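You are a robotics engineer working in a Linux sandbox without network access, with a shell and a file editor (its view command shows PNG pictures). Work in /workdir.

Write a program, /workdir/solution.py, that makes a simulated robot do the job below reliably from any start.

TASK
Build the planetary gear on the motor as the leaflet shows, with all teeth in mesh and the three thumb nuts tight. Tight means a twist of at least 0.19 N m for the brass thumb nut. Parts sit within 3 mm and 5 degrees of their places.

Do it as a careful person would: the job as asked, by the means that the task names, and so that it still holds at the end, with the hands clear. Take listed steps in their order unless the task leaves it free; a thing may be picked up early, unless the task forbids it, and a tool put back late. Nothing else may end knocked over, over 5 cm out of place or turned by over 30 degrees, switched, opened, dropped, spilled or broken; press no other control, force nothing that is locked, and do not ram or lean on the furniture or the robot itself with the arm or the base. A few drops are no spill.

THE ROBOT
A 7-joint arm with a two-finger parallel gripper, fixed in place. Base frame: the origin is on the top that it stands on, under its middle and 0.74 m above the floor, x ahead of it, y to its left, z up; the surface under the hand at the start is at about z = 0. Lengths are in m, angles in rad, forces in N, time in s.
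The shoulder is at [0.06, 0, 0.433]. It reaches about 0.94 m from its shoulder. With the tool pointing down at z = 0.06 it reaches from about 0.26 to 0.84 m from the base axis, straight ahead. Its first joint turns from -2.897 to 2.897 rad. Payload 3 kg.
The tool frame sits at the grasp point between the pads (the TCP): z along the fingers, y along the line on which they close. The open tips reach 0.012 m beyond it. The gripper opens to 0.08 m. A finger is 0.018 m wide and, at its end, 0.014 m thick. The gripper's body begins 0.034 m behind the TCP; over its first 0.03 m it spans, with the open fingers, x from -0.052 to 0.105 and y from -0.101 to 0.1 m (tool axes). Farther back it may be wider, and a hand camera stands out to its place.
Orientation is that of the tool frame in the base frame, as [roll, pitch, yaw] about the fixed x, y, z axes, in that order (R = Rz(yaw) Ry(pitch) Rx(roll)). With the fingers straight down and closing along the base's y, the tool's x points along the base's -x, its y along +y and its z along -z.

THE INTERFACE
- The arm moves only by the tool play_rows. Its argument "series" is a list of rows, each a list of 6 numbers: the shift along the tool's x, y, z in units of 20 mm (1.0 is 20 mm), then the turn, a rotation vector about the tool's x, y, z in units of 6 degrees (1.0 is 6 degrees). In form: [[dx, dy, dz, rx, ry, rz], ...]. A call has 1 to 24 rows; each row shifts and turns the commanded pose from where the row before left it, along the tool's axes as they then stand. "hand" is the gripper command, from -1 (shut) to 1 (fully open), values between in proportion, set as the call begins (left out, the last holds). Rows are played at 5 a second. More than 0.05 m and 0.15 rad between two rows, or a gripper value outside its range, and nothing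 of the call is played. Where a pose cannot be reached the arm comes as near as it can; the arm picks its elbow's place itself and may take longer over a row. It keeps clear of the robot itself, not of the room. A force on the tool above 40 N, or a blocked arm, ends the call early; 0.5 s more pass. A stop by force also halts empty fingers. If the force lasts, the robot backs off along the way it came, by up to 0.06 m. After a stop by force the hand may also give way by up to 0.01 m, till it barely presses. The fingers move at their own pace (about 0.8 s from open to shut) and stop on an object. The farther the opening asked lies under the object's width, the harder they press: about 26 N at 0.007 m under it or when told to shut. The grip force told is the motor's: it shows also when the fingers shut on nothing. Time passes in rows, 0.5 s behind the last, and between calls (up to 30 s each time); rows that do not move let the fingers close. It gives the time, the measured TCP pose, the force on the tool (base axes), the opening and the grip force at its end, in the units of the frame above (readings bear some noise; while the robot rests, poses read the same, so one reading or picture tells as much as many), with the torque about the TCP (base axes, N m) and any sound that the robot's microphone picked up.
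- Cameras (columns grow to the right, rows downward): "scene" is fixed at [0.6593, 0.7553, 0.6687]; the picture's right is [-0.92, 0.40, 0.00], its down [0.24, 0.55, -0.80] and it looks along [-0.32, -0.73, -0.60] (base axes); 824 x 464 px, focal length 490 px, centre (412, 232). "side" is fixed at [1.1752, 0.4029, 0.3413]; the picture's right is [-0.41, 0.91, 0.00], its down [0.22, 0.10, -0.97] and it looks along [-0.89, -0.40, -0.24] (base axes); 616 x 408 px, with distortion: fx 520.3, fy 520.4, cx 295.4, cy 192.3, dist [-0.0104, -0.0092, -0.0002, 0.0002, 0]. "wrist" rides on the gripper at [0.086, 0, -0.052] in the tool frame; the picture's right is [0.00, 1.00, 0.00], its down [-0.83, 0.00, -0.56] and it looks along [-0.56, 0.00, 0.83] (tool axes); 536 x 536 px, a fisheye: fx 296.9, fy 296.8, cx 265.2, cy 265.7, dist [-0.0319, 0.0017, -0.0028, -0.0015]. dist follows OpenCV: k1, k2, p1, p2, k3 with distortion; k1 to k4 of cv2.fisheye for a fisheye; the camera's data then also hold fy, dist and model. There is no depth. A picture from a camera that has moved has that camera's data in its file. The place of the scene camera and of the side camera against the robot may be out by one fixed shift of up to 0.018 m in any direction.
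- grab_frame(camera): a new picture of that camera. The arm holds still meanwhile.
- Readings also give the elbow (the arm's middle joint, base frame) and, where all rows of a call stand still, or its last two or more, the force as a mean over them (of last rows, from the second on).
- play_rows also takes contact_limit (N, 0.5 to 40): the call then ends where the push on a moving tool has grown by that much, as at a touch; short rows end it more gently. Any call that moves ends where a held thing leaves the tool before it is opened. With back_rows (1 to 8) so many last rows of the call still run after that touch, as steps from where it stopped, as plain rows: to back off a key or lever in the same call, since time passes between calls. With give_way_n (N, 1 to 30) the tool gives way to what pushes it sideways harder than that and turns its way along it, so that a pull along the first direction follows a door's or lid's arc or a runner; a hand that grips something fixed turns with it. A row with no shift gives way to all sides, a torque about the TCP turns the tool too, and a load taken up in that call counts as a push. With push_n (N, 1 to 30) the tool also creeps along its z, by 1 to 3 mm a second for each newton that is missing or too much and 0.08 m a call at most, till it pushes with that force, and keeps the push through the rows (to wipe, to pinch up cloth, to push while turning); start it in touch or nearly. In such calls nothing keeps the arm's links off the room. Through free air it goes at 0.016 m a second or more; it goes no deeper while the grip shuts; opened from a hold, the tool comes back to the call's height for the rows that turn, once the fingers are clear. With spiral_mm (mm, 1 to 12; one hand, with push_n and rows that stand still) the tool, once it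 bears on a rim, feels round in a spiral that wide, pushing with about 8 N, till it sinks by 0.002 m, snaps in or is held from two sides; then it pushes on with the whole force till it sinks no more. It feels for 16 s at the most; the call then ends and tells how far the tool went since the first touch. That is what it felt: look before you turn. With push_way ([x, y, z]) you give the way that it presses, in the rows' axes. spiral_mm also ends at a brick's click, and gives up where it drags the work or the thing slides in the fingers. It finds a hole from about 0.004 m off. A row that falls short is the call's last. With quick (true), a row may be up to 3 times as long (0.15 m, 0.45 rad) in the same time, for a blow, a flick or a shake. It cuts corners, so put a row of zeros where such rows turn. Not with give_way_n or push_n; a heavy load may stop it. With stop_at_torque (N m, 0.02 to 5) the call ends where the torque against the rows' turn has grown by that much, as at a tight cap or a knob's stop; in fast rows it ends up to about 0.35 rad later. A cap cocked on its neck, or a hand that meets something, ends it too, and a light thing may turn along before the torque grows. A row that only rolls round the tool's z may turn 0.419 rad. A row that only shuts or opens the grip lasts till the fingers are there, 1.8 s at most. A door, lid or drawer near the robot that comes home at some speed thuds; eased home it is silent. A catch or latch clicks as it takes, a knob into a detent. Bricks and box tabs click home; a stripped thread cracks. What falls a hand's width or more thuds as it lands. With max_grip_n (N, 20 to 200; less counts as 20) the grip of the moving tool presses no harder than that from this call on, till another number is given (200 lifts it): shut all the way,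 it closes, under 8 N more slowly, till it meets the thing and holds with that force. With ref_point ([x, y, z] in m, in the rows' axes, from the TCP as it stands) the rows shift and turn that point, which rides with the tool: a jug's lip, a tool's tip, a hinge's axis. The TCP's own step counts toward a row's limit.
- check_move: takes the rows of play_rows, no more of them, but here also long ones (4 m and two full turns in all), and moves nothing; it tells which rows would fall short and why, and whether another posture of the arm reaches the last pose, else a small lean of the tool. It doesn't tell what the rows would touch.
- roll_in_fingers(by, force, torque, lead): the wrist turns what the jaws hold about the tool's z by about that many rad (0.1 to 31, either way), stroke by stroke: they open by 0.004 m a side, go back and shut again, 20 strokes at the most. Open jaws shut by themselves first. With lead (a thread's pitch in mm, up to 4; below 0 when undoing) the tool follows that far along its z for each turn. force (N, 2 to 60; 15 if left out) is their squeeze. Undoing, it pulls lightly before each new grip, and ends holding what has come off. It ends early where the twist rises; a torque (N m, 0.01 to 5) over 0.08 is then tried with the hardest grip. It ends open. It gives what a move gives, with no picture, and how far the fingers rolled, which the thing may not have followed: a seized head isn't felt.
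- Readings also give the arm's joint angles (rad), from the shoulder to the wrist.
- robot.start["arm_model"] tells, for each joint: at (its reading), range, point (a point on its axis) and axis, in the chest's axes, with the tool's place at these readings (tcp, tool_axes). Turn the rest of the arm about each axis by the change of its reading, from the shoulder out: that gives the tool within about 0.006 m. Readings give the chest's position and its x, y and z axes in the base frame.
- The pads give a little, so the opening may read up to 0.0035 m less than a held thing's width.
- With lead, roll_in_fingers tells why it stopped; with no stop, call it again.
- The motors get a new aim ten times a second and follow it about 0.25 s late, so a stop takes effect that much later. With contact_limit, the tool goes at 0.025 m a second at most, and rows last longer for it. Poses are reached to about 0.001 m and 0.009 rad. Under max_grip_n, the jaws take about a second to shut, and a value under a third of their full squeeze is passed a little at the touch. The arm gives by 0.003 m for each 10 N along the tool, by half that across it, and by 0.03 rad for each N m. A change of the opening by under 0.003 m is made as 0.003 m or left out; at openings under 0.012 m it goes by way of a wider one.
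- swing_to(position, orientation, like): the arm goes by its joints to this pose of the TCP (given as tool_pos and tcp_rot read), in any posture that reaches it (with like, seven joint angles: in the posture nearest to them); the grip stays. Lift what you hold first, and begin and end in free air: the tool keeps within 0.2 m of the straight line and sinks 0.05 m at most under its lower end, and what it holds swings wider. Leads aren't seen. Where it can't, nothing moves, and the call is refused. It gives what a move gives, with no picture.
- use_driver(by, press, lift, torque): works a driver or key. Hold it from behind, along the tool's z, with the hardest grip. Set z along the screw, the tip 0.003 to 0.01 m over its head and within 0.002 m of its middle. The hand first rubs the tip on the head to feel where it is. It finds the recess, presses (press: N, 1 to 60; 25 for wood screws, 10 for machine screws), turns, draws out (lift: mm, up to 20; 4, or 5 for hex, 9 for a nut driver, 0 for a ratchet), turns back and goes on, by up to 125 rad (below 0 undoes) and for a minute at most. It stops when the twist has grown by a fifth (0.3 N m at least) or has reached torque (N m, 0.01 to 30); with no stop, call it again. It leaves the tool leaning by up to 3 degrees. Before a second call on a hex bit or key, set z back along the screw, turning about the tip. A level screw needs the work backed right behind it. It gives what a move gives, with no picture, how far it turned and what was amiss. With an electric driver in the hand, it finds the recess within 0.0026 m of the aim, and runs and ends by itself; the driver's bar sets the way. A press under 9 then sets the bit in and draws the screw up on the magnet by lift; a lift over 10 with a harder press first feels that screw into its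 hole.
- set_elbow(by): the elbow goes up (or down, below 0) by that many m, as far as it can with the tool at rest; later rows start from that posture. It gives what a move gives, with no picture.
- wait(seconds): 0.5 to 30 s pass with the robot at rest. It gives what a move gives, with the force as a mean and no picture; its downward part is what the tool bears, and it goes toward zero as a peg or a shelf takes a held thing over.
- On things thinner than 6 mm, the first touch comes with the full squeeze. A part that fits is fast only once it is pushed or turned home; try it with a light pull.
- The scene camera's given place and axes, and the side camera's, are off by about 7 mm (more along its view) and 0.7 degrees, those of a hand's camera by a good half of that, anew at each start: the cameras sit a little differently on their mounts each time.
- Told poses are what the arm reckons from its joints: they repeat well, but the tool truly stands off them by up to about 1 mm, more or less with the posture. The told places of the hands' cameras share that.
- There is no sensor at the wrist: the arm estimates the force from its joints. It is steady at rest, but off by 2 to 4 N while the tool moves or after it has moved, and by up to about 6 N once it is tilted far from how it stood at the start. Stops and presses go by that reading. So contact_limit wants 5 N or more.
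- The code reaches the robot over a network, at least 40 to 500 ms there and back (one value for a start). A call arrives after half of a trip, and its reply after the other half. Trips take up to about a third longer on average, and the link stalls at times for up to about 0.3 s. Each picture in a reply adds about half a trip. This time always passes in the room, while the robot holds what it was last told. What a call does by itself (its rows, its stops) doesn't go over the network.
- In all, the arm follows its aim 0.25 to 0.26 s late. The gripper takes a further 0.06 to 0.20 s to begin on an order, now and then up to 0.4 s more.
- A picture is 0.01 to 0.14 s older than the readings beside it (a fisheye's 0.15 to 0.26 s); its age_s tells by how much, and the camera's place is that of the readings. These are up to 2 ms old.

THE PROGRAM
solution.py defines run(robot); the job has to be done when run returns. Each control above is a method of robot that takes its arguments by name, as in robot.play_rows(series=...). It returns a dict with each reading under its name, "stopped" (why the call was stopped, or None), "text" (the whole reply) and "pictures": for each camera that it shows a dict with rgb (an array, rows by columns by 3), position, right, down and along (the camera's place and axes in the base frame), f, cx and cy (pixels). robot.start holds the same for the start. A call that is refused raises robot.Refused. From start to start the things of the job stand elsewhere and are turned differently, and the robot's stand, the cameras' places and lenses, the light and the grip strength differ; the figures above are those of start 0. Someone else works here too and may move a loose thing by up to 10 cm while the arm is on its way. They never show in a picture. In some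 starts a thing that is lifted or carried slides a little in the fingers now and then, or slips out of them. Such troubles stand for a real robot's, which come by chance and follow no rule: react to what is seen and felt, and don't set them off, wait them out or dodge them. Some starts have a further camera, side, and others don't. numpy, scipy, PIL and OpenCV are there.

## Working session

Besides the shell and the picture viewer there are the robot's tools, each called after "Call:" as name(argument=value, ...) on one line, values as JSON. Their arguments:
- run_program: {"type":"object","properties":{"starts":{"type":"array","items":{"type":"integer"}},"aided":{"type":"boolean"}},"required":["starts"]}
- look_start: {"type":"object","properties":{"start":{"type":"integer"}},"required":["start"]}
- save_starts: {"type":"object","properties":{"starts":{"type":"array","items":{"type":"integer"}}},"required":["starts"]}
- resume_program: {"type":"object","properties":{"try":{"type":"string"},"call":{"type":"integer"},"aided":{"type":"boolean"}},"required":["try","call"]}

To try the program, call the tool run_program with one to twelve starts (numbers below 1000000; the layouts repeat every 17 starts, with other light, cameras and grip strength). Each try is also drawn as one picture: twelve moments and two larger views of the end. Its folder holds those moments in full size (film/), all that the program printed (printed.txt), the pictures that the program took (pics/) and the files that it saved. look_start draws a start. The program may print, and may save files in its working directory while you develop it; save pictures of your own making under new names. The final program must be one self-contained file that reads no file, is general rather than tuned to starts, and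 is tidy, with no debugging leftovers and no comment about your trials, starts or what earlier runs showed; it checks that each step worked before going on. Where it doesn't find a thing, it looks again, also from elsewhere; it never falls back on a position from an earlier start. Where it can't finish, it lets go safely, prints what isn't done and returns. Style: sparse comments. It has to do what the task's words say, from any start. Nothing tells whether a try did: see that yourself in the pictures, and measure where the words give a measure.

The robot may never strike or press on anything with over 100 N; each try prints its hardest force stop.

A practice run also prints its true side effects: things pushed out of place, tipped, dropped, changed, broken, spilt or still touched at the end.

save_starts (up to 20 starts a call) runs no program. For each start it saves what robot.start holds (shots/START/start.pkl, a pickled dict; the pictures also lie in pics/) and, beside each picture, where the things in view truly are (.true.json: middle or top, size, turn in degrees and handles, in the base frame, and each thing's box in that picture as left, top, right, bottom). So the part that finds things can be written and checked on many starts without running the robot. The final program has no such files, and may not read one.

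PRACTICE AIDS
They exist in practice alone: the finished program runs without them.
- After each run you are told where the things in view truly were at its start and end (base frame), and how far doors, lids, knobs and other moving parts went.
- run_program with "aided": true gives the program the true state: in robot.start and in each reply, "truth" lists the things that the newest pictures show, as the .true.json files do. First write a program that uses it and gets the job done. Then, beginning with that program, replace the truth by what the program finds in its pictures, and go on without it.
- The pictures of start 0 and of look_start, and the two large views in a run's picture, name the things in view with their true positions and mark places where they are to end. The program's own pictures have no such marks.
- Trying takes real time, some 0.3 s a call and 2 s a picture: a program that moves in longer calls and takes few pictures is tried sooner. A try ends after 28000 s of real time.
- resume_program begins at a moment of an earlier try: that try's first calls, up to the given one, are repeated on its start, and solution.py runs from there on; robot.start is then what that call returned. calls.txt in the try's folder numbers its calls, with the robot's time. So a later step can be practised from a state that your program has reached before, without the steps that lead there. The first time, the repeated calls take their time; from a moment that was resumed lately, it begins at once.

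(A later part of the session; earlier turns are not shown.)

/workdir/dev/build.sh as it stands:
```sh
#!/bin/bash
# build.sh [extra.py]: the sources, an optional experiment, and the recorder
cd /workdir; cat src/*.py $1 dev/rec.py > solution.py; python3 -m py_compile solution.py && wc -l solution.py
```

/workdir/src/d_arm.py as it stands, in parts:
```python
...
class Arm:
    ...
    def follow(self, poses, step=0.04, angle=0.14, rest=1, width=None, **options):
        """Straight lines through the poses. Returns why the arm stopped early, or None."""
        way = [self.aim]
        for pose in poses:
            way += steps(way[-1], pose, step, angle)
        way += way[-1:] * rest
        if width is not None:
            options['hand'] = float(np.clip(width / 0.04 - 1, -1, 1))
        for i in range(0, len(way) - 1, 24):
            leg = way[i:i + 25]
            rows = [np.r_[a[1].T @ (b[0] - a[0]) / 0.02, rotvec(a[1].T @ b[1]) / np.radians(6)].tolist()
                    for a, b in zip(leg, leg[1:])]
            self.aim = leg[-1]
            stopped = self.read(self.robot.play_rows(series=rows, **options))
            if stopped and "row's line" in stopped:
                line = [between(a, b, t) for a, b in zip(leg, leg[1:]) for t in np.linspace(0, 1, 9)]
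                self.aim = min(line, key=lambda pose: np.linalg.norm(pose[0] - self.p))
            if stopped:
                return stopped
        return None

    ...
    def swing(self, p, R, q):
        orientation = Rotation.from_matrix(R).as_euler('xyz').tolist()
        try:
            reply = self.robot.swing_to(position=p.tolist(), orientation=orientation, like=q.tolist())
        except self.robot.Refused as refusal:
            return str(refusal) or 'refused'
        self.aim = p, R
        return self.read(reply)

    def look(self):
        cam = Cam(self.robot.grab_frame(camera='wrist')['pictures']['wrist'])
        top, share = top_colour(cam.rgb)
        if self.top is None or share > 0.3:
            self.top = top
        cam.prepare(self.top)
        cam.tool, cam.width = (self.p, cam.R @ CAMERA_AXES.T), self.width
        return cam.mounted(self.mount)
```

Call:
run_program(starts=[1003,1004,1005,1006,1007,1008,1009,1010,1011,1012,1013,1014])

```text
start 1003: the program ran to its end; ended at 769 s after 428 calls; force stops 0; side effects: none; picture: runs/029_start1003/film.png
truly, at the start (base frame, m): sun gear middle [0.316, -0.211, 0.009], turned 52.0 degrees; ring gear middle [0.435, 0.219, 0.009], turned 69.0 degrees; retainer middle [0.554, 0.32, 0.005], turned 36.0 degrees; brass bush middle [0.462, -0.101, 0.01], turned 77.0 degrees; planet gear middle [0.504, 0.096, 0.009], turned -175.0 degrees; brass bush middle [0.346, -0.138, 0.01], turned 117.0 degrees; planet gear middle [0.023, -0.267, 0.009], turned 117.0 degrees; brass bush middle [0.235, -0.105, 0.01], turned -149.0 degrees; planet gear middle [0.17, 0.067, 0.009], turned -121.0 degrees; brass thumb nut middle [0.403, -0.137, 0.007], turned -133.0 degrees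; brass thumb nut middle [0.197, -0.169, 0.007], turned -7.0 degrees; brass thumb nut middle [0.235, -0.306, 0.007], turned -136.0 degrees; sticky notes middle [0.269, -0.622, 0.005], turned -142.0 degrees; leaflet middle [0.637, -0.213, 0.133], turned -131.0 degrees
truly, at the end (base frame, m): sun gear middle [0.316, -0.211, 0.009], turned 52.0 degrees; ring gear middle [0.435, 0.219, 0.009], turned 69.0 degrees; retainer middle [0.554, 0.32, 0.005], turned 36.0 degrees; brass bush middle [0.427, -0.003, 0.082], turned 78.0 degrees; planet gear middle [0.504, 0.096, 0.009], turned -175.0 degrees; brass bush middle [0.347, -0.079, 0.006], turned -55.0 degrees; planet gear middle [0.023, -0.267, 0.009], turned 117.0 degrees; brass bush middle [0.414, 0.047, 0.082], turned -44.0 degrees; planet gear middle [0.17, 0.067, 0.009], turned -121.0 degrees; brass thumb nut middle [0.403, -0.137, 0.007], turned -133.0 degrees; brass thumb nut middle [0.197, -0.169, 0.007], turned -7.0 degrees; brass thumb nut middle [0.235, -0.306, 0.007], turned -136.0 degrees; leaflet middle [0.637, -0.213, 0.133], turned -131.0 degrees
Trouble: no bush can be taken.
Not done: bush 3, sun 1, planet 1, planet 2, planet 3, ring 1, retainer 1, nut 1, nut 2, nut 3

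start 1004: the program ran to its end; ended at 1694 s after 716 calls; force stops 0; side effects: none; picture: runs/029_start1004/film.png
truly, at the start (base frame, m): sun gear middle [0.748, 0.392, 0.009], turned 7.0 degrees; ring gear middle [0.31, 0.089, 0.009], turned -25.0 degrees; retainer middle [0.249, -0.084, 0.005], turned -167.0 degrees; brass bush middle [0.582, 0.241, 0.01], turned 60.0 degrees; planet gear middle [0.413, 0.634, 0.009], turned 154.0 degrees; brass bush middle [0.185, 0.239, 0.01], turned 71.0 degrees; planet gear middle [0.547, 0.311, 0.009], turned 75.0 degrees; brass bush middle [0.199, 0.364, 0.01], turned -77.0 degrees; planet gear middle [0.499, 0.548, 0.009], turned -56.0 degrees; brass thumb nut middle [0.483, 0.409, 0.007], turned -17.0 degrees; brass thumb nut middle [0.42, 0.527, 0.007], turned -12.0 degrees; brass thumb nut middle [0.446, 0.349, 0.007], turned 133.0 degrees
truly, at the end (base frame, m): sun gear middle [0.371, 0.265, 0.081], turned 46.0 degrees; ring gear middle [0.372, 0.265, 0.081], turned 5.0 degrees; retainer middle [0.369, 0.257, 0.096], turned 165.0 degrees; brass bush middle [0.4, 0.273, 0.081], turned 46.0 degrees; planet gear middle [0.364, 0.236, 0.081], turned 180.0 degrees; brass bush middle [0.35, 0.286, 0.081], turned -154.0 degrees; planet gear middle [0.35, 0.286, 0.081], turned 149.0 degrees; brass bush middle [0.363, 0.236, 0.081], turned -144.0 degrees; planet gear middle [0.399, 0.273, 0.081], turned -91.0 degrees; brass thumb nut middle [0.35, 0.286, 0.108], turned -164.0 degrees; brass thumb nut middle [0.4, 0.273, 0.108], turned 12.0 degrees; brass thumb nut middle [0.363, 0.236, 0.108], turned 146.0 degrees; leaflet middle [0.101, 0.458, 0.133], turned 47.0 degrees

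start 1005: the program ran to its end; ended at 1864 s after 828 calls; force stops 0; side effects: none; picture: runs/029_start1005/film.png
truly, at the start (base frame, m): sun gear middle [0.358, 0.71, 0.009], turned -129.0 degrees; ring gear middle [0.191, 0.268, 0.009], turned 133.0 degrees; retainer middle [0.264, 0.008, 0.005], turned 138.0 degrees; brass bush middle [0.518, 0.292, 0.01], turned 24.0 degrees; planet gear middle [0.518, 0.396, 0.009], turned 139.0 degrees; brass bush middle [0.418, 0.706, 0.01], turned -52.0 degrees; planet gear middle [0.54, 0.504, 0.009], turned -76.0 degrees; brass bush middle [0.359, 0.579, 0.01], turned 11.0 degrees; planet gear middle [0.262, 0.505, 0.009], turned -42.0 degrees; brass thumb nut middle [0.704, 0.319, 0.007], turned 134.0 degrees; brass thumb nut middle [0.444, 0.587, 0.007], turned 127.0 degrees; brass thumb nut middle [0.636, 0.569, 0.007], turned 45.0 degrees; leaflet middle [0.109, 0.553, 0.133], turned 48.0 degrees
truly, at the end (base frame, m): sun gear middle [0.371, 0.336, 0.081], turned 46.0 degrees; ring gear middle [0.371, 0.336, 0.081], turned 115.0 degrees; retainer middle [0.38, 0.338, 0.096], turned -75.0 degrees; brass bush middle [0.35, 0.357, 0.081], turned 31.0 degrees; planet gear middle [0.35, 0.357, 0.081], turned -151.0 degrees; brass bush middle [0.4, 0.344, 0.081], turned -87.0 degrees; planet gear middle [0.4, 0.344, 0.081], turned -91.0 degrees; brass bush middle [0.364, 0.306, 0.081], turned -35.0 degrees; planet gear middle [0.364, 0.307, 0.081], turned -92.0 degrees; brass thumb nut middle [0.363, 0.307, 0.108], turned 164.0 degrees; brass thumb nut middle [0.35, 0.357, 0.108], turned 130.0 degrees; brass thumb nut middle [0.4, 0.344, 0.108], turned -168.0 degrees; leaflet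 middle [0.109, 0.553, 0.133], turned 48.0 degrees

start 1006: the program ran to its end; ended at 1563 s after 695 calls; force stops 0; side effects: none; picture: runs/029_start1006/film.png
truly, at the start (base frame, m): sun gear middle [0.256, 0.565, 0.009], turned 99.0 degrees; ring gear middle [0.095, 0.267, 0.009], turned 41.0 degrees; retainer middle [0.217, 0.097, 0.005], turned -168.0 degrees; brass bush middle [0.378, 0.701, 0.01], turned -178.0 degrees; planet gear middle [0.259, 0.781, 0.009], turned -148.0 degrees; brass bush middle [0.468, 0.559, 0.01], turned -22.0 degrees; planet gear middle [0.432, 0.72, 0.009], turned -160.0 degrees; brass bush middle [0.318, 0.365, 0.01], turned -115.0 degrees; planet gear middle [0.551, 0.637, 0.009], turned 88.0 degrees; brass thumb nut middle [0.352, 0.653, 0.007], turned 56.0 degrees; brass thumb nut middle [0.553, 0.416, 0.007], turned 160.0 degrees; brass thumb nut middle [0.46, 0.493, 0.007], turned -36.0 degrees; leaflet middle [-0.083, 0.561, 0.133], turned 49.0 degrees
truly, at the end (base frame, m): sun gear middle [0.23, 0.406, 0.081], turned 44.0 degrees; ring gear middle [0.23, 0.406, 0.081], turned -165.0 degrees; retainer middle [0.238, 0.409, 0.096], turned -75.0 degrees; brass bush middle [0.259, 0.414, 0.081], turned 2.0 degrees; planet gear middle [0.222, 0.378, 0.081], turned 0.0 degrees; brass bush middle [0.222, 0.378, 0.081], turned 174.0 degrees; planet gear middle [0.209, 0.427, 0.081], turned -120.0 degrees; brass bush middle [0.208, 0.428, 0.081], turned 62.0 degrees; planet gear middle [0.259, 0.414, 0.081], turned 0.0 degrees; brass thumb nut middle [0.222, 0.378, 0.108], turned 77.0 degrees; brass thumb nut middle [0.259, 0.414, 0.108], turned -167.0 degrees; brass thumb nut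 middle [0.209, 0.428, 0.108], turned 5.0 degrees; leaflet middle [-0.083, 0.561, 0.133], turned 49.0 degrees

start 1007: the program ran to its end; ended at 1558 s after 673 calls; force stops 0; side effects: none; picture: runs/029_start1007/film.png
truly, at the start (base frame, m): sun gear middle [0.787, 0.2, 0.009], turned 129.0 degrees; ring gear middle [0.491, 0.021, 0.009], turned -52.0 degrees; retainer middle [0.228, -0.044, 0.005], turned 11.0 degrees; brass bush middle [0.726, 0.378, 0.01], turned 35.0 degrees; planet gear middle [0.528, 0.27, 0.009], turned -40.0 degrees; brass bush middle [0.405, 0.322, 0.01], turned -130.0 degrees; planet gear middle [0.706, 0.495, 0.009], turned -18.0 degrees; brass bush middle [0.487, 0.313, 0.01], turned -156.0 degrees; planet gear middle [0.572, 0.346, 0.009], turned -93.0 degrees; brass thumb nut middle [0.34, 0.096, 0.007], turned -41.0 degrees; brass thumb nut middle [0.558, 0.101, 0.007], turned 41.0 degrees; brass thumb nut middle [0.319, 0.259, 0.007], turned -101.0 degrees
truly, at the end (base frame, m): sun gear middle [0.442, 0.195, 0.081], turned 46.0 degrees; ring gear middle [0.443, 0.195, 0.081], turned -125.0 degrees; retainer middle [0.44, 0.186, 0.096], turned 165.0 degrees; brass bush middle [0.471, 0.202, 0.081], turned -69.0 degrees; planet gear middle [0.435, 0.166, 0.081], turned -1.0 degrees; brass bush middle [0.434, 0.166, 0.081], turned -9.0 degrees; planet gear middle [0.471, 0.202, 0.081], turned -60.0 degrees; brass bush middle [0.42, 0.216, 0.081], turned 108.0 degrees; planet gear middle [0.421, 0.216, 0.081], turned -2.0 degrees; brass thumb nut middle [0.434, 0.165, 0.108], turned -17.0 degrees; brass thumb nut middle [0.471, 0.202, 0.108], turned 83.0 degrees; brass thumb nut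 middle [0.421, 0.216, 0.108], turned -40.0 degrees; leaflet middle [0.273, 0.466, 0.133], turned 39.0 degrees

start 1008: the program ran to its end; ended at 1720 s after 686 calls; force stops 0; side effects: none; picture: runs/029_start1008/film.png
truly, at the start (base frame, m): sun gear middle [0.312, 0.484, 0.009], turned -31.0 degrees; ring gear middle [0.306, 0.186, 0.009], turned 172.0 degrees; retainer middle [0.059, 0.299, 0.005], turned 19.0 degrees; brass bush middle [0.444, 0.602, 0.01], turned -163.0 degrees; planet gear middle [0.37, 0.326, 0.009], turned 89.0 degrees; brass bush middle [0.198, 0.57, 0.01], turned -18.0 degrees; planet gear middle [0.52, 0.329, 0.009], turned -139.0 degrees; brass bush middle [0.324, 0.602, 0.01], turned 4.0 degrees; planet gear middle [0.426, 0.706, 0.009], turned 148.0 degrees; brass thumb nut middle [0.321, 0.654, 0.007], turned 48.0 degrees; brass thumb nut middle [0.349, 0.553, 0.007], turned 111.0 degrees; brass thumb nut middle [0.374, 0.679, 0.007], turned 166.0 degrees
truly, at the end (base frame, m): sun gear middle [0.23, 0.406, 0.081], turned 46.0 degrees; ring gear middle [0.23, 0.406, 0.081], turned -175.0 degrees; retainer middle [0.224, 0.413, 0.096], turned 45.0 degrees; brass bush middle [0.259, 0.414, 0.081], turned 153.0 degrees; planet gear middle [0.209, 0.427, 0.081], turned -149.0 degrees; brass bush middle [0.209, 0.427, 0.081], turned -18.0 degrees; planet gear middle [0.222, 0.378, 0.081], turned 89.0 degrees; brass bush middle [0.222, 0.377, 0.081], turned -176.0 degrees; planet gear middle [0.259, 0.414, 0.081], turned 88.0 degrees; brass thumb nut middle [0.222, 0.378, 0.108], turned 52.0 degrees; brass thumb nut middle [0.209, 0.428, 0.108], turned 122.0 degrees; brass thumb nut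 middle [0.259, 0.414, 0.108], turned 124.0 degrees; leaflet middle [-0.034, 0.594, 0.133], turned 46.0 degrees

start 1009: the program ran to its end; ended at 1752 s after 782 calls; force stops 0; side effects: none; picture: runs/029_start1009/film.png
truly, at the start (base frame, m): sun gear middle [0.468, 0.353, 0.009], turned 66.0 degrees; ring gear middle [0.243, 0.139, 0.009], turned 41.0 degrees; retainer middle [0.286, -0.057, 0.005], turned -36.0 degrees; brass bush middle [0.48, 0.585, 0.01], turned 93.0 degrees; planet gear middle [0.758, 0.349, 0.009], turned 41.0 degrees; brass bush middle [0.419, 0.095, 0.01], turned 2.0 degrees; planet gear middle [0.485, 0.209, 0.009], turned -96.0 degrees; brass bush middle [0.369, 0.436, 0.01], turned -161.0 degrees; planet gear middle [0.552, 0.299, 0.009], turned -170.0 degrees; brass thumb nut middle [0.177, 0.213, 0.007], turned -56.0 degrees; brass thumb nut middle [0.465, 0.444, 0.007], turned 130.0 degrees; brass thumb nut middle [0.556, 0.507, 0.007], turned -179.0 degrees; leaflet middle [0.177, 0.452, 0.133], turned 52.0 degrees
truly, at the end (base frame, m): sun gear middle [0.371, 0.265, 0.081], turned 45.0 degrees; ring gear middle [0.371, 0.266, 0.081], turned -5.0 degrees; retainer middle [0.369, 0.257, 0.096], turned 165.0 degrees; brass bush middle [0.4, 0.273, 0.081], turned 62.0 degrees; planet gear middle [0.4, 0.273, 0.081], turned 151.0 degrees; brass bush middle [0.363, 0.236, 0.081], turned 101.0 degrees; planet gear middle [0.35, 0.286, 0.081], turned -121.0 degrees; brass bush middle [0.35, 0.287, 0.081], turned -160.0 degrees; planet gear middle [0.364, 0.236, 0.081], turned -151.0 degrees; brass thumb nut middle [0.4, 0.273, 0.108], turned 7.0 degrees; brass thumb nut middle [0.35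, 0.286, 0.108], turned 143.0 degrees; brass thumb nut middle [0.363, 0.236, 0.108], turned -173.0 degrees; leaflet middle [0.177, 0.452, 0.133], turned 52.0 degrees

start 1010: the program ran to its end; ended at 1978 s after 777 calls; force stops 0; side effects: none; picture: runs/029_start1010/film.png
truly, at the start (base frame, m): sun gear middle [0.577, 0.257, 0.009], turned 167.0 degrees; ring gear middle [0.503, 0.164, 0.009], turned -42.0 degrees; retainer middle [0.278, 0.019, 0.005], turned 84.0 degrees; brass bush middle [0.492, 0.389, 0.01], turned 72.0 degrees; planet gear middle [0.26, 0.276, 0.009], turned -37.0 degrees; brass bush middle [0.57, 0.37, 0.01], turned 176.0 degrees; planet gear middle [0.447, 0.455, 0.009], turned -88.0 degrees; brass bush middle [0.612, 0.579, 0.01], turned 48.0 degrees; planet gear middle [0.715, 0.431, 0.009], turned 66.0 degrees; brass thumb nut middle [0.535, 0.439, 0.007], turned -48.0 degrees; brass thumb nut middle [0.639, 0.413, 0.007], turned -5.0 degrees; brass thumb nut middle [0.705, 0.506, 0.007], turned 100.0 degrees
truly, at the end (base frame, m): sun gear middle [0.407, 0.3, 0.081], turned 46.0 degrees; ring gear middle [0.406, 0.3, 0.081], turned -15.0 degrees; retainer middle [0.4, 0.307, 0.096], turned 45.0 degrees; brass bush middle [0.385, 0.322, 0.081], turned 12.0 degrees; planet gear middle [0.385, 0.321, 0.081], turned -61.0 degrees; brass bush middle [0.399, 0.271, 0.081], turned -170.0 degrees; planet gear middle [0.399, 0.272, 0.081], turned -122.0 degrees; brass bush middle [0.435, 0.308, 0.081], turned -18.0 degrees; planet gear middle [0.435, 0.308, 0.081], turned 60.0 degrees; brass thumb nut middle [0.385, 0.322, 0.108], turned -18.0 degrees; brass thumb nut middle [0.399, 0.272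, 0.108], turned 19.0 degrees; brass thumb nut middle [0.436, 0.308, 0.108], turned 113.0 degrees; leaflet middle [0.169, 0.433, 0.133], turned 45.0 degrees

start 1011: the program ran to its end; ended at 1479 s after 658 calls; force stops 0; side effects: none; picture: runs/029_start1011/film.png
truly, at the start (base frame, m): sun gear middle [0.354, 0.282, 0.009], turned 150.0 degrees; ring gear middle [0.31, 0.564, 0.009], turned -159.0 degrees; retainer middle [0.581, 0.54, 0.005], turned 40.0 degrees; brass bush middle [0.489, 0.339, 0.01], turned 134.0 degrees; planet gear middle [0.189, 0.132, 0.009], turned 17.0 degrees; brass bush middle [0.343, 0.344, 0.01], turned 34.0 degrees; planet gear middle [0.042, 0.471, 0.009], turned 157.0 degrees; brass bush middle [0.193, 0.483, 0.01], turned -92.0 degrees; planet gear middle [0.252, 0.303, 0.009], turned -62.0 degrees; brass thumb nut middle [0.568, 0.373, 0.007], turned 44.0 degrees; brass thumb nut middle [0.391, 0.199, 0.007], turned 54.0 degrees; brass thumb nut middle [0.506, 0.382, 0.007], turned 120.0 degrees
truly, at the end (base frame, m): sun gear middle [0.407, 0.442, 0.081], turned -137.0 degrees; ring gear middle [0.406, 0.442, 0.081], turned -175.0 degrees; retainer middle [0.398, 0.44, 0.096], turned 105.0 degrees; brass bush middle [0.414, 0.471, 0.081], turned -138.0 degrees; planet gear middle [0.377, 0.435, 0.081], turned -178.0 degrees; brass bush middle [0.428, 0.42, 0.081], turned -110.0 degrees; planet gear middle [0.414, 0.471, 0.081], turned 150.0 degrees; brass bush middle [0.377, 0.434, 0.081], turned 36.0 degrees; planet gear middle [0.428, 0.42, 0.081], turned -149.0 degrees; brass thumb nut middle [0.428, 0.421, 0.108], turned 167.0 degrees; brass thumb nut middle [0.378, 0.434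, 0.108], turned 93.0 degrees; brass thumb nut middle [0.414, 0.471, 0.108], turned -156.0 degrees; leaflet middle [0.718, 0.305, 0.133], turned -144.0 degrees

start 1012: the program ran to its end; ended at 1470 s after 618 calls; force stops 1, the hardest at 40 N; side effects: none; picture: runs/029_start1012/film.png
truly, at the start (base frame, m): sun gear middle [0.689, 0.003, 0.009], turned 167.0 degrees; ring gear middle [0.307, 0.119, 0.009], turned 62.0 degrees; retainer middle [0.146, -0.24, 0.005], turned -152.0 degrees; brass bush middle [0.816, 0.011, 0.01], turned 141.0 degrees; planet gear middle [0.508, -0.18, 0.009], turned -49.0 degrees; brass bush middle [0.789, -0.106, 0.01], turned 172.0 degrees; planet gear middle [0.582, 0.087, 0.009], turned 50.0 degrees; brass bush middle [0.777, -0.047, 0.01], turned -97.0 degrees; planet gear middle [0.635, -0.092, 0.009], turned 129.0 degrees; brass thumb nut middle [0.758, 0.145, 0.007], turned -111.0 degrees; brass thumb nut middle [0.572, -0.012, 0.007], turned -70.0 degrees; brass thumb nut middle [0.486, 0.126, 0.007], turned 147.0 degrees; leaflet middle [0.38, 0.313, 0.133], turned -2.0 degrees
truly, at the end (base frame, m): sun gear middle [0.4, -0.025, 0.081], turned 1.0 degrees; ring gear middle [0.4, -0.026, 0.081], turned 70.0 degrees; retainer middle [0.4, -0.016, 0.096], turned 0.0 degrees; brass bush middle [0.426, -0.04, 0.081], turned 50.0 degrees; planet gear middle [0.426, -0.04, 0.081], turned -77.0 degrees; brass bush middle [0.374, -0.04, 0.081], turned 158.0 degrees; planet gear middle [0.399, 0.005, 0.081], turned 135.0 degrees; brass bush middle [0.4, 0.005, 0.081], turned -8.0 degrees; planet gear middle [0.374, -0.04, 0.081], turned 164.0 degrees; brass thumb nut middle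 [0.426, -0.04, 0.108], turned -133.0 degrees; brass thumb nut middle [0.4, 0.005, 0.108], turned -30.0 degrees; brass thumb nut middle [0.374, -0.04, 0.108], turned 66.0 degrees; leaflet middle [0.38, 0.313, 0.133], turned -2.0 degrees

start 1013: the program ran to its end; ended at 1522 s after 709 calls; force stops 0; side effects: none; picture: runs/029_start1013/film.png
truly, at the start (base frame, m): sun gear middle [0.761, 0.151, 0.009], turned 98.0 degrees; ring gear middle [0.238, 0.159, 0.009], turned 75.0 degrees; retainer middle [0.091, 0.321, 0.005], turned -42.0 degrees; brass bush middle [0.771, 0.259, 0.01], turned -135.0 degrees; planet gear middle [0.529, 0.407, 0.009], turned -100.0 degrees; brass bush middle [0.703, 0.39, 0.01], turned -32.0 degrees; planet gear middle [0.529, 0.262, 0.009], turned 64.0 degrees; brass bush middle [0.707, 0.098, 0.01], turned -147.0 degrees; planet gear middle [0.598, 0.179, 0.009], turned 174.0 degrees; brass thumb nut middle [0.396, 0.428, 0.007], turned -12.0 degrees; brass thumb nut middle [0.631, 0.392, 0.007], turned -167.0 degrees; brass thumb nut middle [0.604, 0.302, 0.007], turned -130.0 degrees; leaflet middle [0.375, 0.598, 0.133], turned -1.0 degrees
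truly, at the end (base frame, m): sun gear middle [0.4, 0.275, 0.081], turned -3.0 degrees; ring gear middle [0.401, 0.276, 0.081], turned -130.0 degrees; retainer middle [0.4, 0.284, 0.096], turned 0.0 degrees; brass bush middle [0.374, 0.26, 0.081], turned -2.0 degrees; planet gear middle [0.374, 0.261, 0.081], turned 17.0 degrees; brass bush middle [0.426, 0.26, 0.081], turned -9.0 degrees; planet gear middle [0.4, 0.305, 0.081], turned 15.0 degrees; brass bush middle [0.4, 0.305, 0.081], turned -71.0 degrees; planet gear middle [0.426, 0.26, 0.081], turned 137.0 degrees; brass thumb nut middle [0.374, 0.26, 0.108], turned 178.0 degrees; brass thumb nut middle [0.426, 0.26, 0.108], turned 123.0 degrees; brass thumb nut middle [0.4, 0.305, 0.108], turned 166.0 degrees; leaflet middle [0.375, 0.598, 0.133], turned -1.0 degrees

start 1014: the program ran to its end; ended at 1666 s after 714 calls; force stops 0; side effects: none; picture: runs/029_start1014/film.png
truly, at the start (base frame, m): sun gear middle [0.728, 0.252, 0.009], turned -47.0 degrees; ring gear middle [0.387, -0.006, 0.009], turned 19.0 degrees; retainer middle [0.272, -0.133, 0.005], turned -31.0 degrees; brass bush middle [0.267, 0.302, 0.01], turned -27.0 degrees; planet gear middle [0.582, 0.403, 0.009], turned -128.0 degrees; brass bush middle [0.619, 0.356, 0.01], turned -163.0 degrees; planet gear middle [0.57, 0.324, 0.009], turned 96.0 degrees; brass bush middle [0.553, 0.261, 0.01], turned -102.0 degrees; planet gear middle [0.756, 0.365, 0.009], turned 124.0 degrees; brass thumb nut middle [0.643, 0.29, 0.007], turned -119.0 degrees; brass thumb nut middle [0.412, 0.411, 0.007], turned -160.0 degrees; brass thumb nut middle [0.446, 0.487, 0.007], turned 63.0 degrees; leaflet middle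 [0.202, 0.443, 0.133], turned 45.0 degrees
truly, at the end (base frame, m): sun gear middle [0.442, 0.195, 0.081], turned 45.0 degrees; ring gear middle [0.441, 0.196, 0.081], turned -55.0 degrees; retainer middle [0.44, 0.186, 0.096], turned 165.0 degrees; brass bush middle [0.434, 0.166, 0.081], turned -89.0 degrees; planet gear middle [0.434, 0.166, 0.081], turned -91.0 degrees; brass bush middle [0.47, 0.202, 0.081], turned -149.0 degrees; planet gear middle [0.42, 0.216, 0.081], turned -150.0 degrees; brass bush middle [0.421, 0.216, 0.081], turned -151.0 degrees; planet gear middle [0.47, 0.203, 0.081], turned 63.0 degrees; brass thumb nut middle [0.434, 0.165, 0.108], turned -108.0 degrees; brass thumb nut middle [0.421, 0.216, 0.108], turned 128.0 degrees; brass thumb nut middle [0.471, 0.202, 0.108], turned -28.0 degrees; leaflet middle [0.202, 0.443, 0.133], turned 45.0 degrees
```

```bash
cd /workdir; cp solution.py dev/final_v1.py; ls runs/029_start1003/pics | grep -c png; ls runs/029_start1003/pics | grep png | tail -3; dev/build.sh
```

```text
113
467_wrist.png
471_wrist.png
475_wrist.png
1677 solution.py
```

Call:
run_program(starts=[1003], aided=true)

```text
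start 1003: the program ran to its end; ended at 1728 s after 816 calls; force stops 1, the hardest at 40 N; side effects: none; picture: runs/030_start1003/film.png
truly, at the start (base frame, m): sun gear middle [0.316, -0.211, 0.009], turned 52.0 degrees; ring gear middle [0.435, 0.219, 0.009], turned 69.0 degrees; retainer middle [0.554, 0.32, 0.005], turned 36.0 degrees; brass bush middle [0.462, -0.101, 0.01], turned 77.0 degrees; planet gear middle [0.504, 0.096, 0.009], turned -175.0 degrees; brass bush middle [0.346, -0.138, 0.01], turned 117.0 degrees; planet gear middle [0.023, -0.267, 0.009], turned 117.0 degrees; brass bush middle [0.235, -0.105, 0.01], turned -149.0 degrees; planet gear middle [0.17, 0.067, 0.009], turned -121.0 degrees; brass thumb nut middle [0.403, -0.137, 0.007], turned -133.0 degrees; brass thumb nut middle [0.197, -0.169, 0.007], turned -7.0 degrees; brass thumb nut middle [0.235, -0.306, 0.007], turned -136.0 degrees; sticky notes middle [0.269, -0.622, 0.005], turned -142.0 degrees; leaflet middle [0.637, -0.213, 0.133], turned -131.0 degrees
truly, at the end (base frame, m): sun gear middle [0.407, 0.018, 0.081], turned -135.0 degrees; ring gear middle [0.406, 0.018, 0.081], turned -35.0 degrees; retainer middle [0.409, 0.026, 0.096], turned -16.0 degrees; brass bush middle [0.428, -0.003, 0.081], turned -83.0 degrees; planet gear middle [0.428, -0.003, 0.081], turned -60.0 degrees; brass bush middle [0.415, 0.047, 0.081], turned 161.0 degrees; planet gear middle [0.377, 0.01, 0.081], turned 59.0 degrees; planet gear middle [0.414, 0.046, 0.081], turned -59.0 degrees; brass thumb nut middle [0.428, -0.003, 0.108], turned -167.0 degrees; brass thumb nut middle [0.378, 0.01, 0.108], turned 56.0 degrees; brass thumb nut middle [0.414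, 0.047, 0.108], turned -51.0 degrees; leaflet middle [0.637, -0.213, 0.133], turned -131.0 degrees
```

```bash
cd /workdir/runs/029_start1003; head -3 calls.txt; awk '{print $1,$4}' calls.txt | sed 's/play_rows/p/;s/grab_frame/G/;s/swing_to/S/' | awk '{printf "%s%s", ($1%20==0?" ["$1"]":""), $2}'; echo; ls pics | grep png | sed 's/_wrist.png//' | tr '\n' ' '; cat pics/$(ls pics | grep json | tail -1) | head -c 600; cd ../../dev; python3 brief.py 30_1003 | cut -c1-420 | sed -n 2,5p; grep "passed its limit" ../runs/030_start1003/log.txt | cut -c1-120
```

```text
1 4.2 s play_rows
2 7.4 s swing_to
3 8.2 s play_rows
pSpGSpGSpGSpGSpGSpG [20]SpGpGpSpGpGpSpGpGpSp [40]GpSpGpSpGSpGSpGppSpG [60]ppGpppSpGppSpGppGppG [80]ppGpppppppppppGpGpSp [100]GpSpGpSpGppSpGppGppp [120]SppppppSpGppGppGpppS [140]pGpppppppppppGpSpGSp [160]GSpGSpGSpGSpGSpGpSpG [180]pSpGpSpGpSpGpSpGpSpG [200]pSpGpSpGpSpGpSpGpSpG [220]pSpGSpGSpGSpGSpGSpGS [240]pGSpGSpGSpGSpGSpGSpG [260]SpGSpGSpGSpGSpGpSpGp [280]SpGppSpGpSpGpSpGpSpG [300]pSpGpSpGpSpGpSpGpSpG [320]pSpGpSpGpSpGpSpGpSpG [340]pSpGpSpGpSpGpSpGpSpG [360]pSpGpSpGpSpGpSpGpSpG [380]pSpGpSpGpSpGpSpGpSpG [400]pSpGpSpGpSpGpSpGpSpG [420]pSpGpSpGp
000_scene.png 000_side.png 000 005 008 012 015 019 022 026 028 033 035 040 042 047 052 057 061 065 071 075 082 088 091 095 098 113 115 120 124 129 136 139 154 158 161 168 181 186 189 192 195 199 202 205 210 214 219 223 227 232 236 241 245 250 254 258 262 265 268 271 274 278 281 284 287 290 294 297 300 303 306 309 313 317 321 326 331 335 339 344 348 352 357 361 365 369 374 378 382 386 391 395 399 404 408 412 416 421 425 429 433 437 442 446 450 454 459 463 467 471 475 {"position": [0.4511, -0.1843, 0.1747], "right": [-0.7115, -0.7027, 0.0006], "down": [-0.58, 0.5877, 0.564], "along": [-0.3967, 0.401, -0.8257], "f": 296.9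, "cx": 265.2, "cy": 265.7, "fy": 296.8, "dist": [-0.0319, 0.0017, -0.0028, -0.0015], "model": "fisheye", "age_s": 0.184}==(0)  |new planet [0.504 0.096] 34| |new bush [ 0.461 -0.101] 32| |new nut [ 0.402 -0.137] 28| |new bush [ 0.344 -0.139] 27| |new bush [ 0.231 -0.106] 25| |new ring [0.434 0.221] 20| |new sun [ 0.314 -0.212] 18| |new nut [ 0.195 -0.170] 18| |new retainer [0.555 0.311] 13| |new planet [0.164 0.067] 12| |new nut [ 0.233 -0.307] 10| |new planet [ 0.018 -0.269] 2| 
==(40) bush 0 i0.80 G44(0,0,-2) b1.00 g1.00 |twist 0| |measured bush [-0.189 0.029 -0.234] 0.703| 
==(81) bush 1 i0.74 G85(0,0,-4) b0.72 g0.68 |twist 0| 
==(109) bush 2 i0.93 G113(-0.3,0,-1) b0.68 g0.60 i0.80 G134(0,0,3) b0.72 g0.77 |twist 0| |measured bush [-0.204 -0.008 -0.236] 0.650| 
608 t1251.1 play_ mount>fit_in>tighten n1 {} p[414.2, 46.6, 117.1] r[3.138, 0.0, -1.578] F[2.0, 1.1, -0.5] T[-0.24, 0.01
```

```bash
cd /workdir/runs/029_start1003/pics; python3 - <<'EOF'
import cv2,numpy as np
ids=['113','115','120','124','129','136','139','154','158','161','168','181','186','189','192','195','199','202']
ims=[]
for i in ids:
    im=cv2.resize(cv2.imread(i+'_wrist.png'),(240,240),interpolation=cv2.INTER_AREA); cv2.putText(im,i,(4,16),0,0.55,(0,255,255),1); ims.append(im)
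cv2.imwrite('/tmp/m.png',np.vstack([np.hstack(ims[k:k+6]) for k in (0,6,12)]))
EOF
```

```text
(no output)
```

View /tmp/m.png

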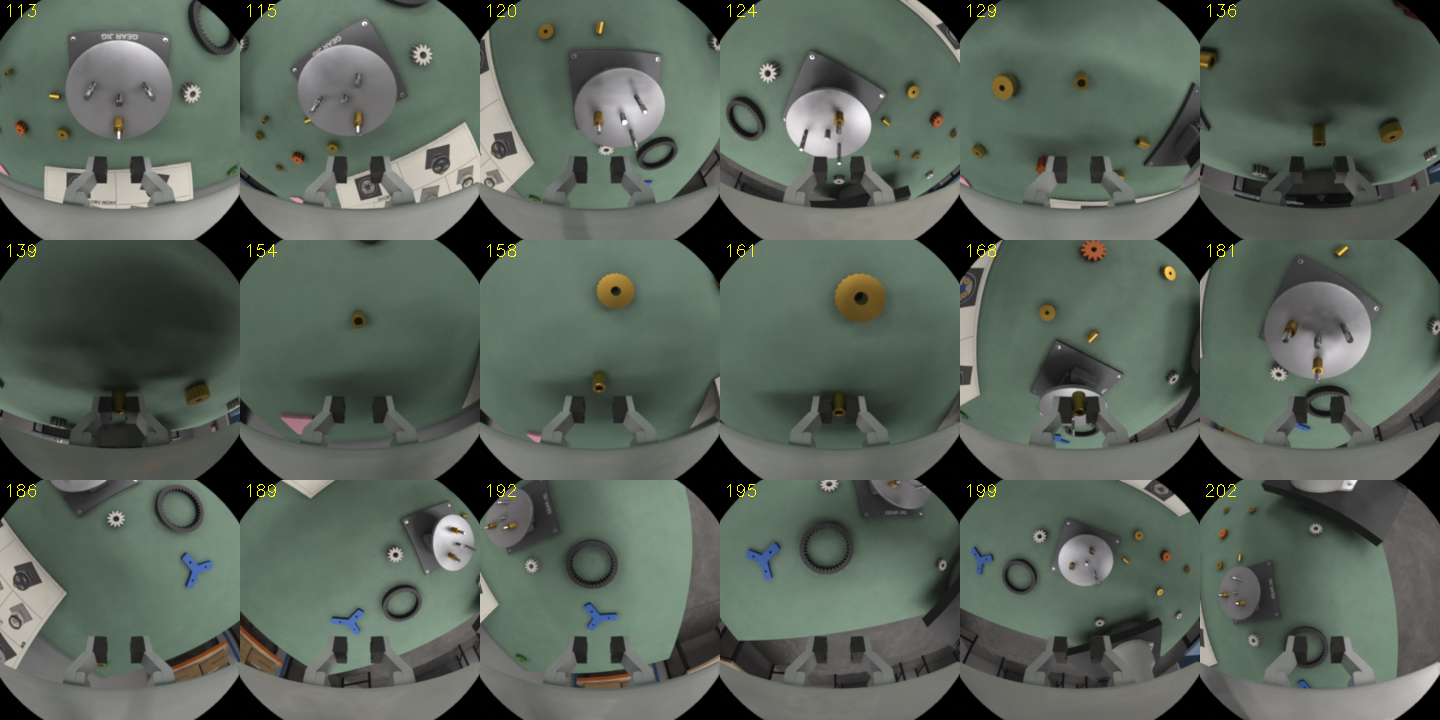

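```bash
cd /workdir/dev; cat util.py | cut -c1-200; grep -m3 "# close\|# high\|# motor" ../runs/030_start1003/log.txt | cut -c1-250; cd ../runs/029_start1003/pics; python3 - <<'EOF'
import cv2,numpy as np,glob
ids=sorted(f[:3] for f in glob.glob('*_wrist.png') if int(f[:3])>=205)
ids=ids[18:36]
ims=[]
for i in ids:
    im=cv2.resize(cv2.imread(i+'_wrist.png'),(220,220),interpolation=cv2.INTER_AREA); cv2.putText(im,i,(4,16),0,0.55,(0,255,255),1); ims.append(im)
cv2.imwrite('/tmp/m.png',np.vstack([np.hstack(ims[k:k+6]) for k in (0,6,12)]))
EOF
```

```text
import sys,pickle,json,glob,numpy as np,cv2
np.set_printoptions(precision=4,suppress=True,linewidth=200)
def grid(ims,n):
    ims=list(ims)
    while len(ims)%n: ims.append(np.zeros_like(ims[0]))
    return np.vstack([np.hstack(ims[i:i+n]) for i in range(0,len(ims),n)])
def save(f,im):
    im=np.clip(im,0,255).astype(np.uint8); cv2.imwrite(f,im[:,:,::-1] if im.ndim==3 else im)
def start(s): return pickle.load(open(f'/workdir/shots/{s}/start.pkl','rb'))
def truth(s):
    seen={}
    for f in glob.glob(f'/workdir/shots/{s}/pics/*.true.json'):
        for x in json.load(open(f))['things']: seen[(x['name'],tuple(x['centre']))]=x
    return list(seen.values())
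def src(g,*names):
    for n in names or sorted(f.split('/')[-1] for f in glob.glob('/workdir/src/*.py')):
        f=glob.glob(f'/workdir/src/{n}*')[0]; exec(compile(open(f).read(),f,'exec'),g)
def label(im,t):
    im=np.ascontiguousarray(np.clip(im,0,255).astype(np.uint8)); cv2.putText(im,str(t),(4,16),0,0.5,(255,255,0),1); return im
def pic(f):
    d=pickle.load(open(f,'rb'))
    for v in d['pictures'].values(): v['rgb']=cv2.imdecode(v['rgb'],1)
    return d
def wrist(g,f,mount=np.zeros(6),top=None):
    d=pic(f); cam=g['Cam'](d['pictures']['wrist']); t,share=g['top_colour'](cam.rgb); cam.prepare(t if top is None else top); cam.told=cam.p
    cam.tool=(np.array(d['arm']['tool_pos']),cam.R@g['CAMERA_AXES'].T); cam.width=d['arm']['gripper_width']; cam.d=d
    return cam.mounted(mount)
def rundir(n): return glob.glob(f'/workdir/runs/{int(n):03d}_*')[0]
def pics(n,who=''): return [f for f in sorted(glob.glob(rundir(n)+'/p0*.pkl')) if who in pickle.load(open(f,'rb'))['who']]
def rundir(n):
    n=str(n); a,_,b=n.partition('_'); return glob.glob(f'/workdir/runs/{int(a):03d}_start{b or "*"}')[0]
def pics(n,who=''): return [f for f in sorted(glob.glob(rundir(n)+'/p0*.pkl')) if who in pickle.load(open(f,'rb'))['who']]
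KIND={'brass bush':'bush','brass thumb nut':'nut','sun gear':'sun','planet gear':'planet','ring gear':'ring','retainer':'retainer','leaflet':'leaflet'}
def layout(s):
    T=[]
    for t in truth(s%17)+truth(s%17+17):
        if not any(KIND[t['name']]==k and np.linalg.norm(np.array(t['centre'][:2])-p[:2])<0.006 for k,p,_ in T): T.append((KIND[t['name']],np.array(t['centre']),np.radians(t['yaw'])))
    return T
def mount_of(n):
    import re
    l=[l for l in open(rundir(n)+'/log.txt') if l.startswith('   # close')][0]
    return np.array(re.findall(r'\[([^\]]*)\]',l)[-1].split(),float)
def W(g,n,k): return wrist(g,f'{rundir(n)}/p{k:04d}.pkl',mount_of(n))
def draw(g,cam,kind,x,box=None,s=2,gain=1.0,foot=False):
    im=cv2.resize(np.clip(cam.rgb*gain,0,255).astype(np.uint8),None,fx=s,fy=s,interpolation=cv2.INTER_CUBIC)
    _,P,T,_,seen=g['part_edges'](kind,cam,x,foot); seen=seen&g['in_sight'](cam,P); uv=(cam.proj(P)+0.5)*s-0.5
    for u,v in uv[seen]: cv2.circle(im,(int(round(u)),int(round(v))),0,(0,255,0),1)
    if box is None:
        c=uv[seen].mean(0).astype(int); h=int(150*s/2); box=(max(c[0]-h,0),max(c[1]-h,0),2*h,2*h)
    return im[box[1]:box[1]+box[3],box[0]:box[0]+box[2]]
def room_of(g,n):
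    import re
    L=open(rundir(n)+'/log.txt').read().split('\n'); num=lambda l:[float(x) for x in re.findall(r'-?\d+\.\d*(?:e-?\d+)?',l)]
    h=num([l for l in L if l.startswith('   # high')][0]); c=num([l for l in L if l.startswith('   # close')][0])
    room=g['Room'](np.array(c[:3]),h[3],np.array(h[6:9]),h[9]); ch=g['Chain'](pickle.load(open(rundir(n)+'/start.pkl','rb')))
    return room,g['Planner'](ch,room),np.radians(c[4:7])
   # motor 0.8259419 [0.4056 0.0181 0.    ] 0.7810254472948651 0.6561264822134387
   # high [0.4056 0.0181 0.    ] 0.7853981633974483 0.0 leaflet 0.6588287353515625 [ 0.5587 -0.1467  0.    ] 5.550147021341968
   # close 7 [0.4061 0.0178 0.    ] 45.04798302081878 [314.9353  74.9353 194.9353] [-0.0007  0.0004 -0.0048 -0.0006  0.0075 -0.0002] 0.7002417405318292
```

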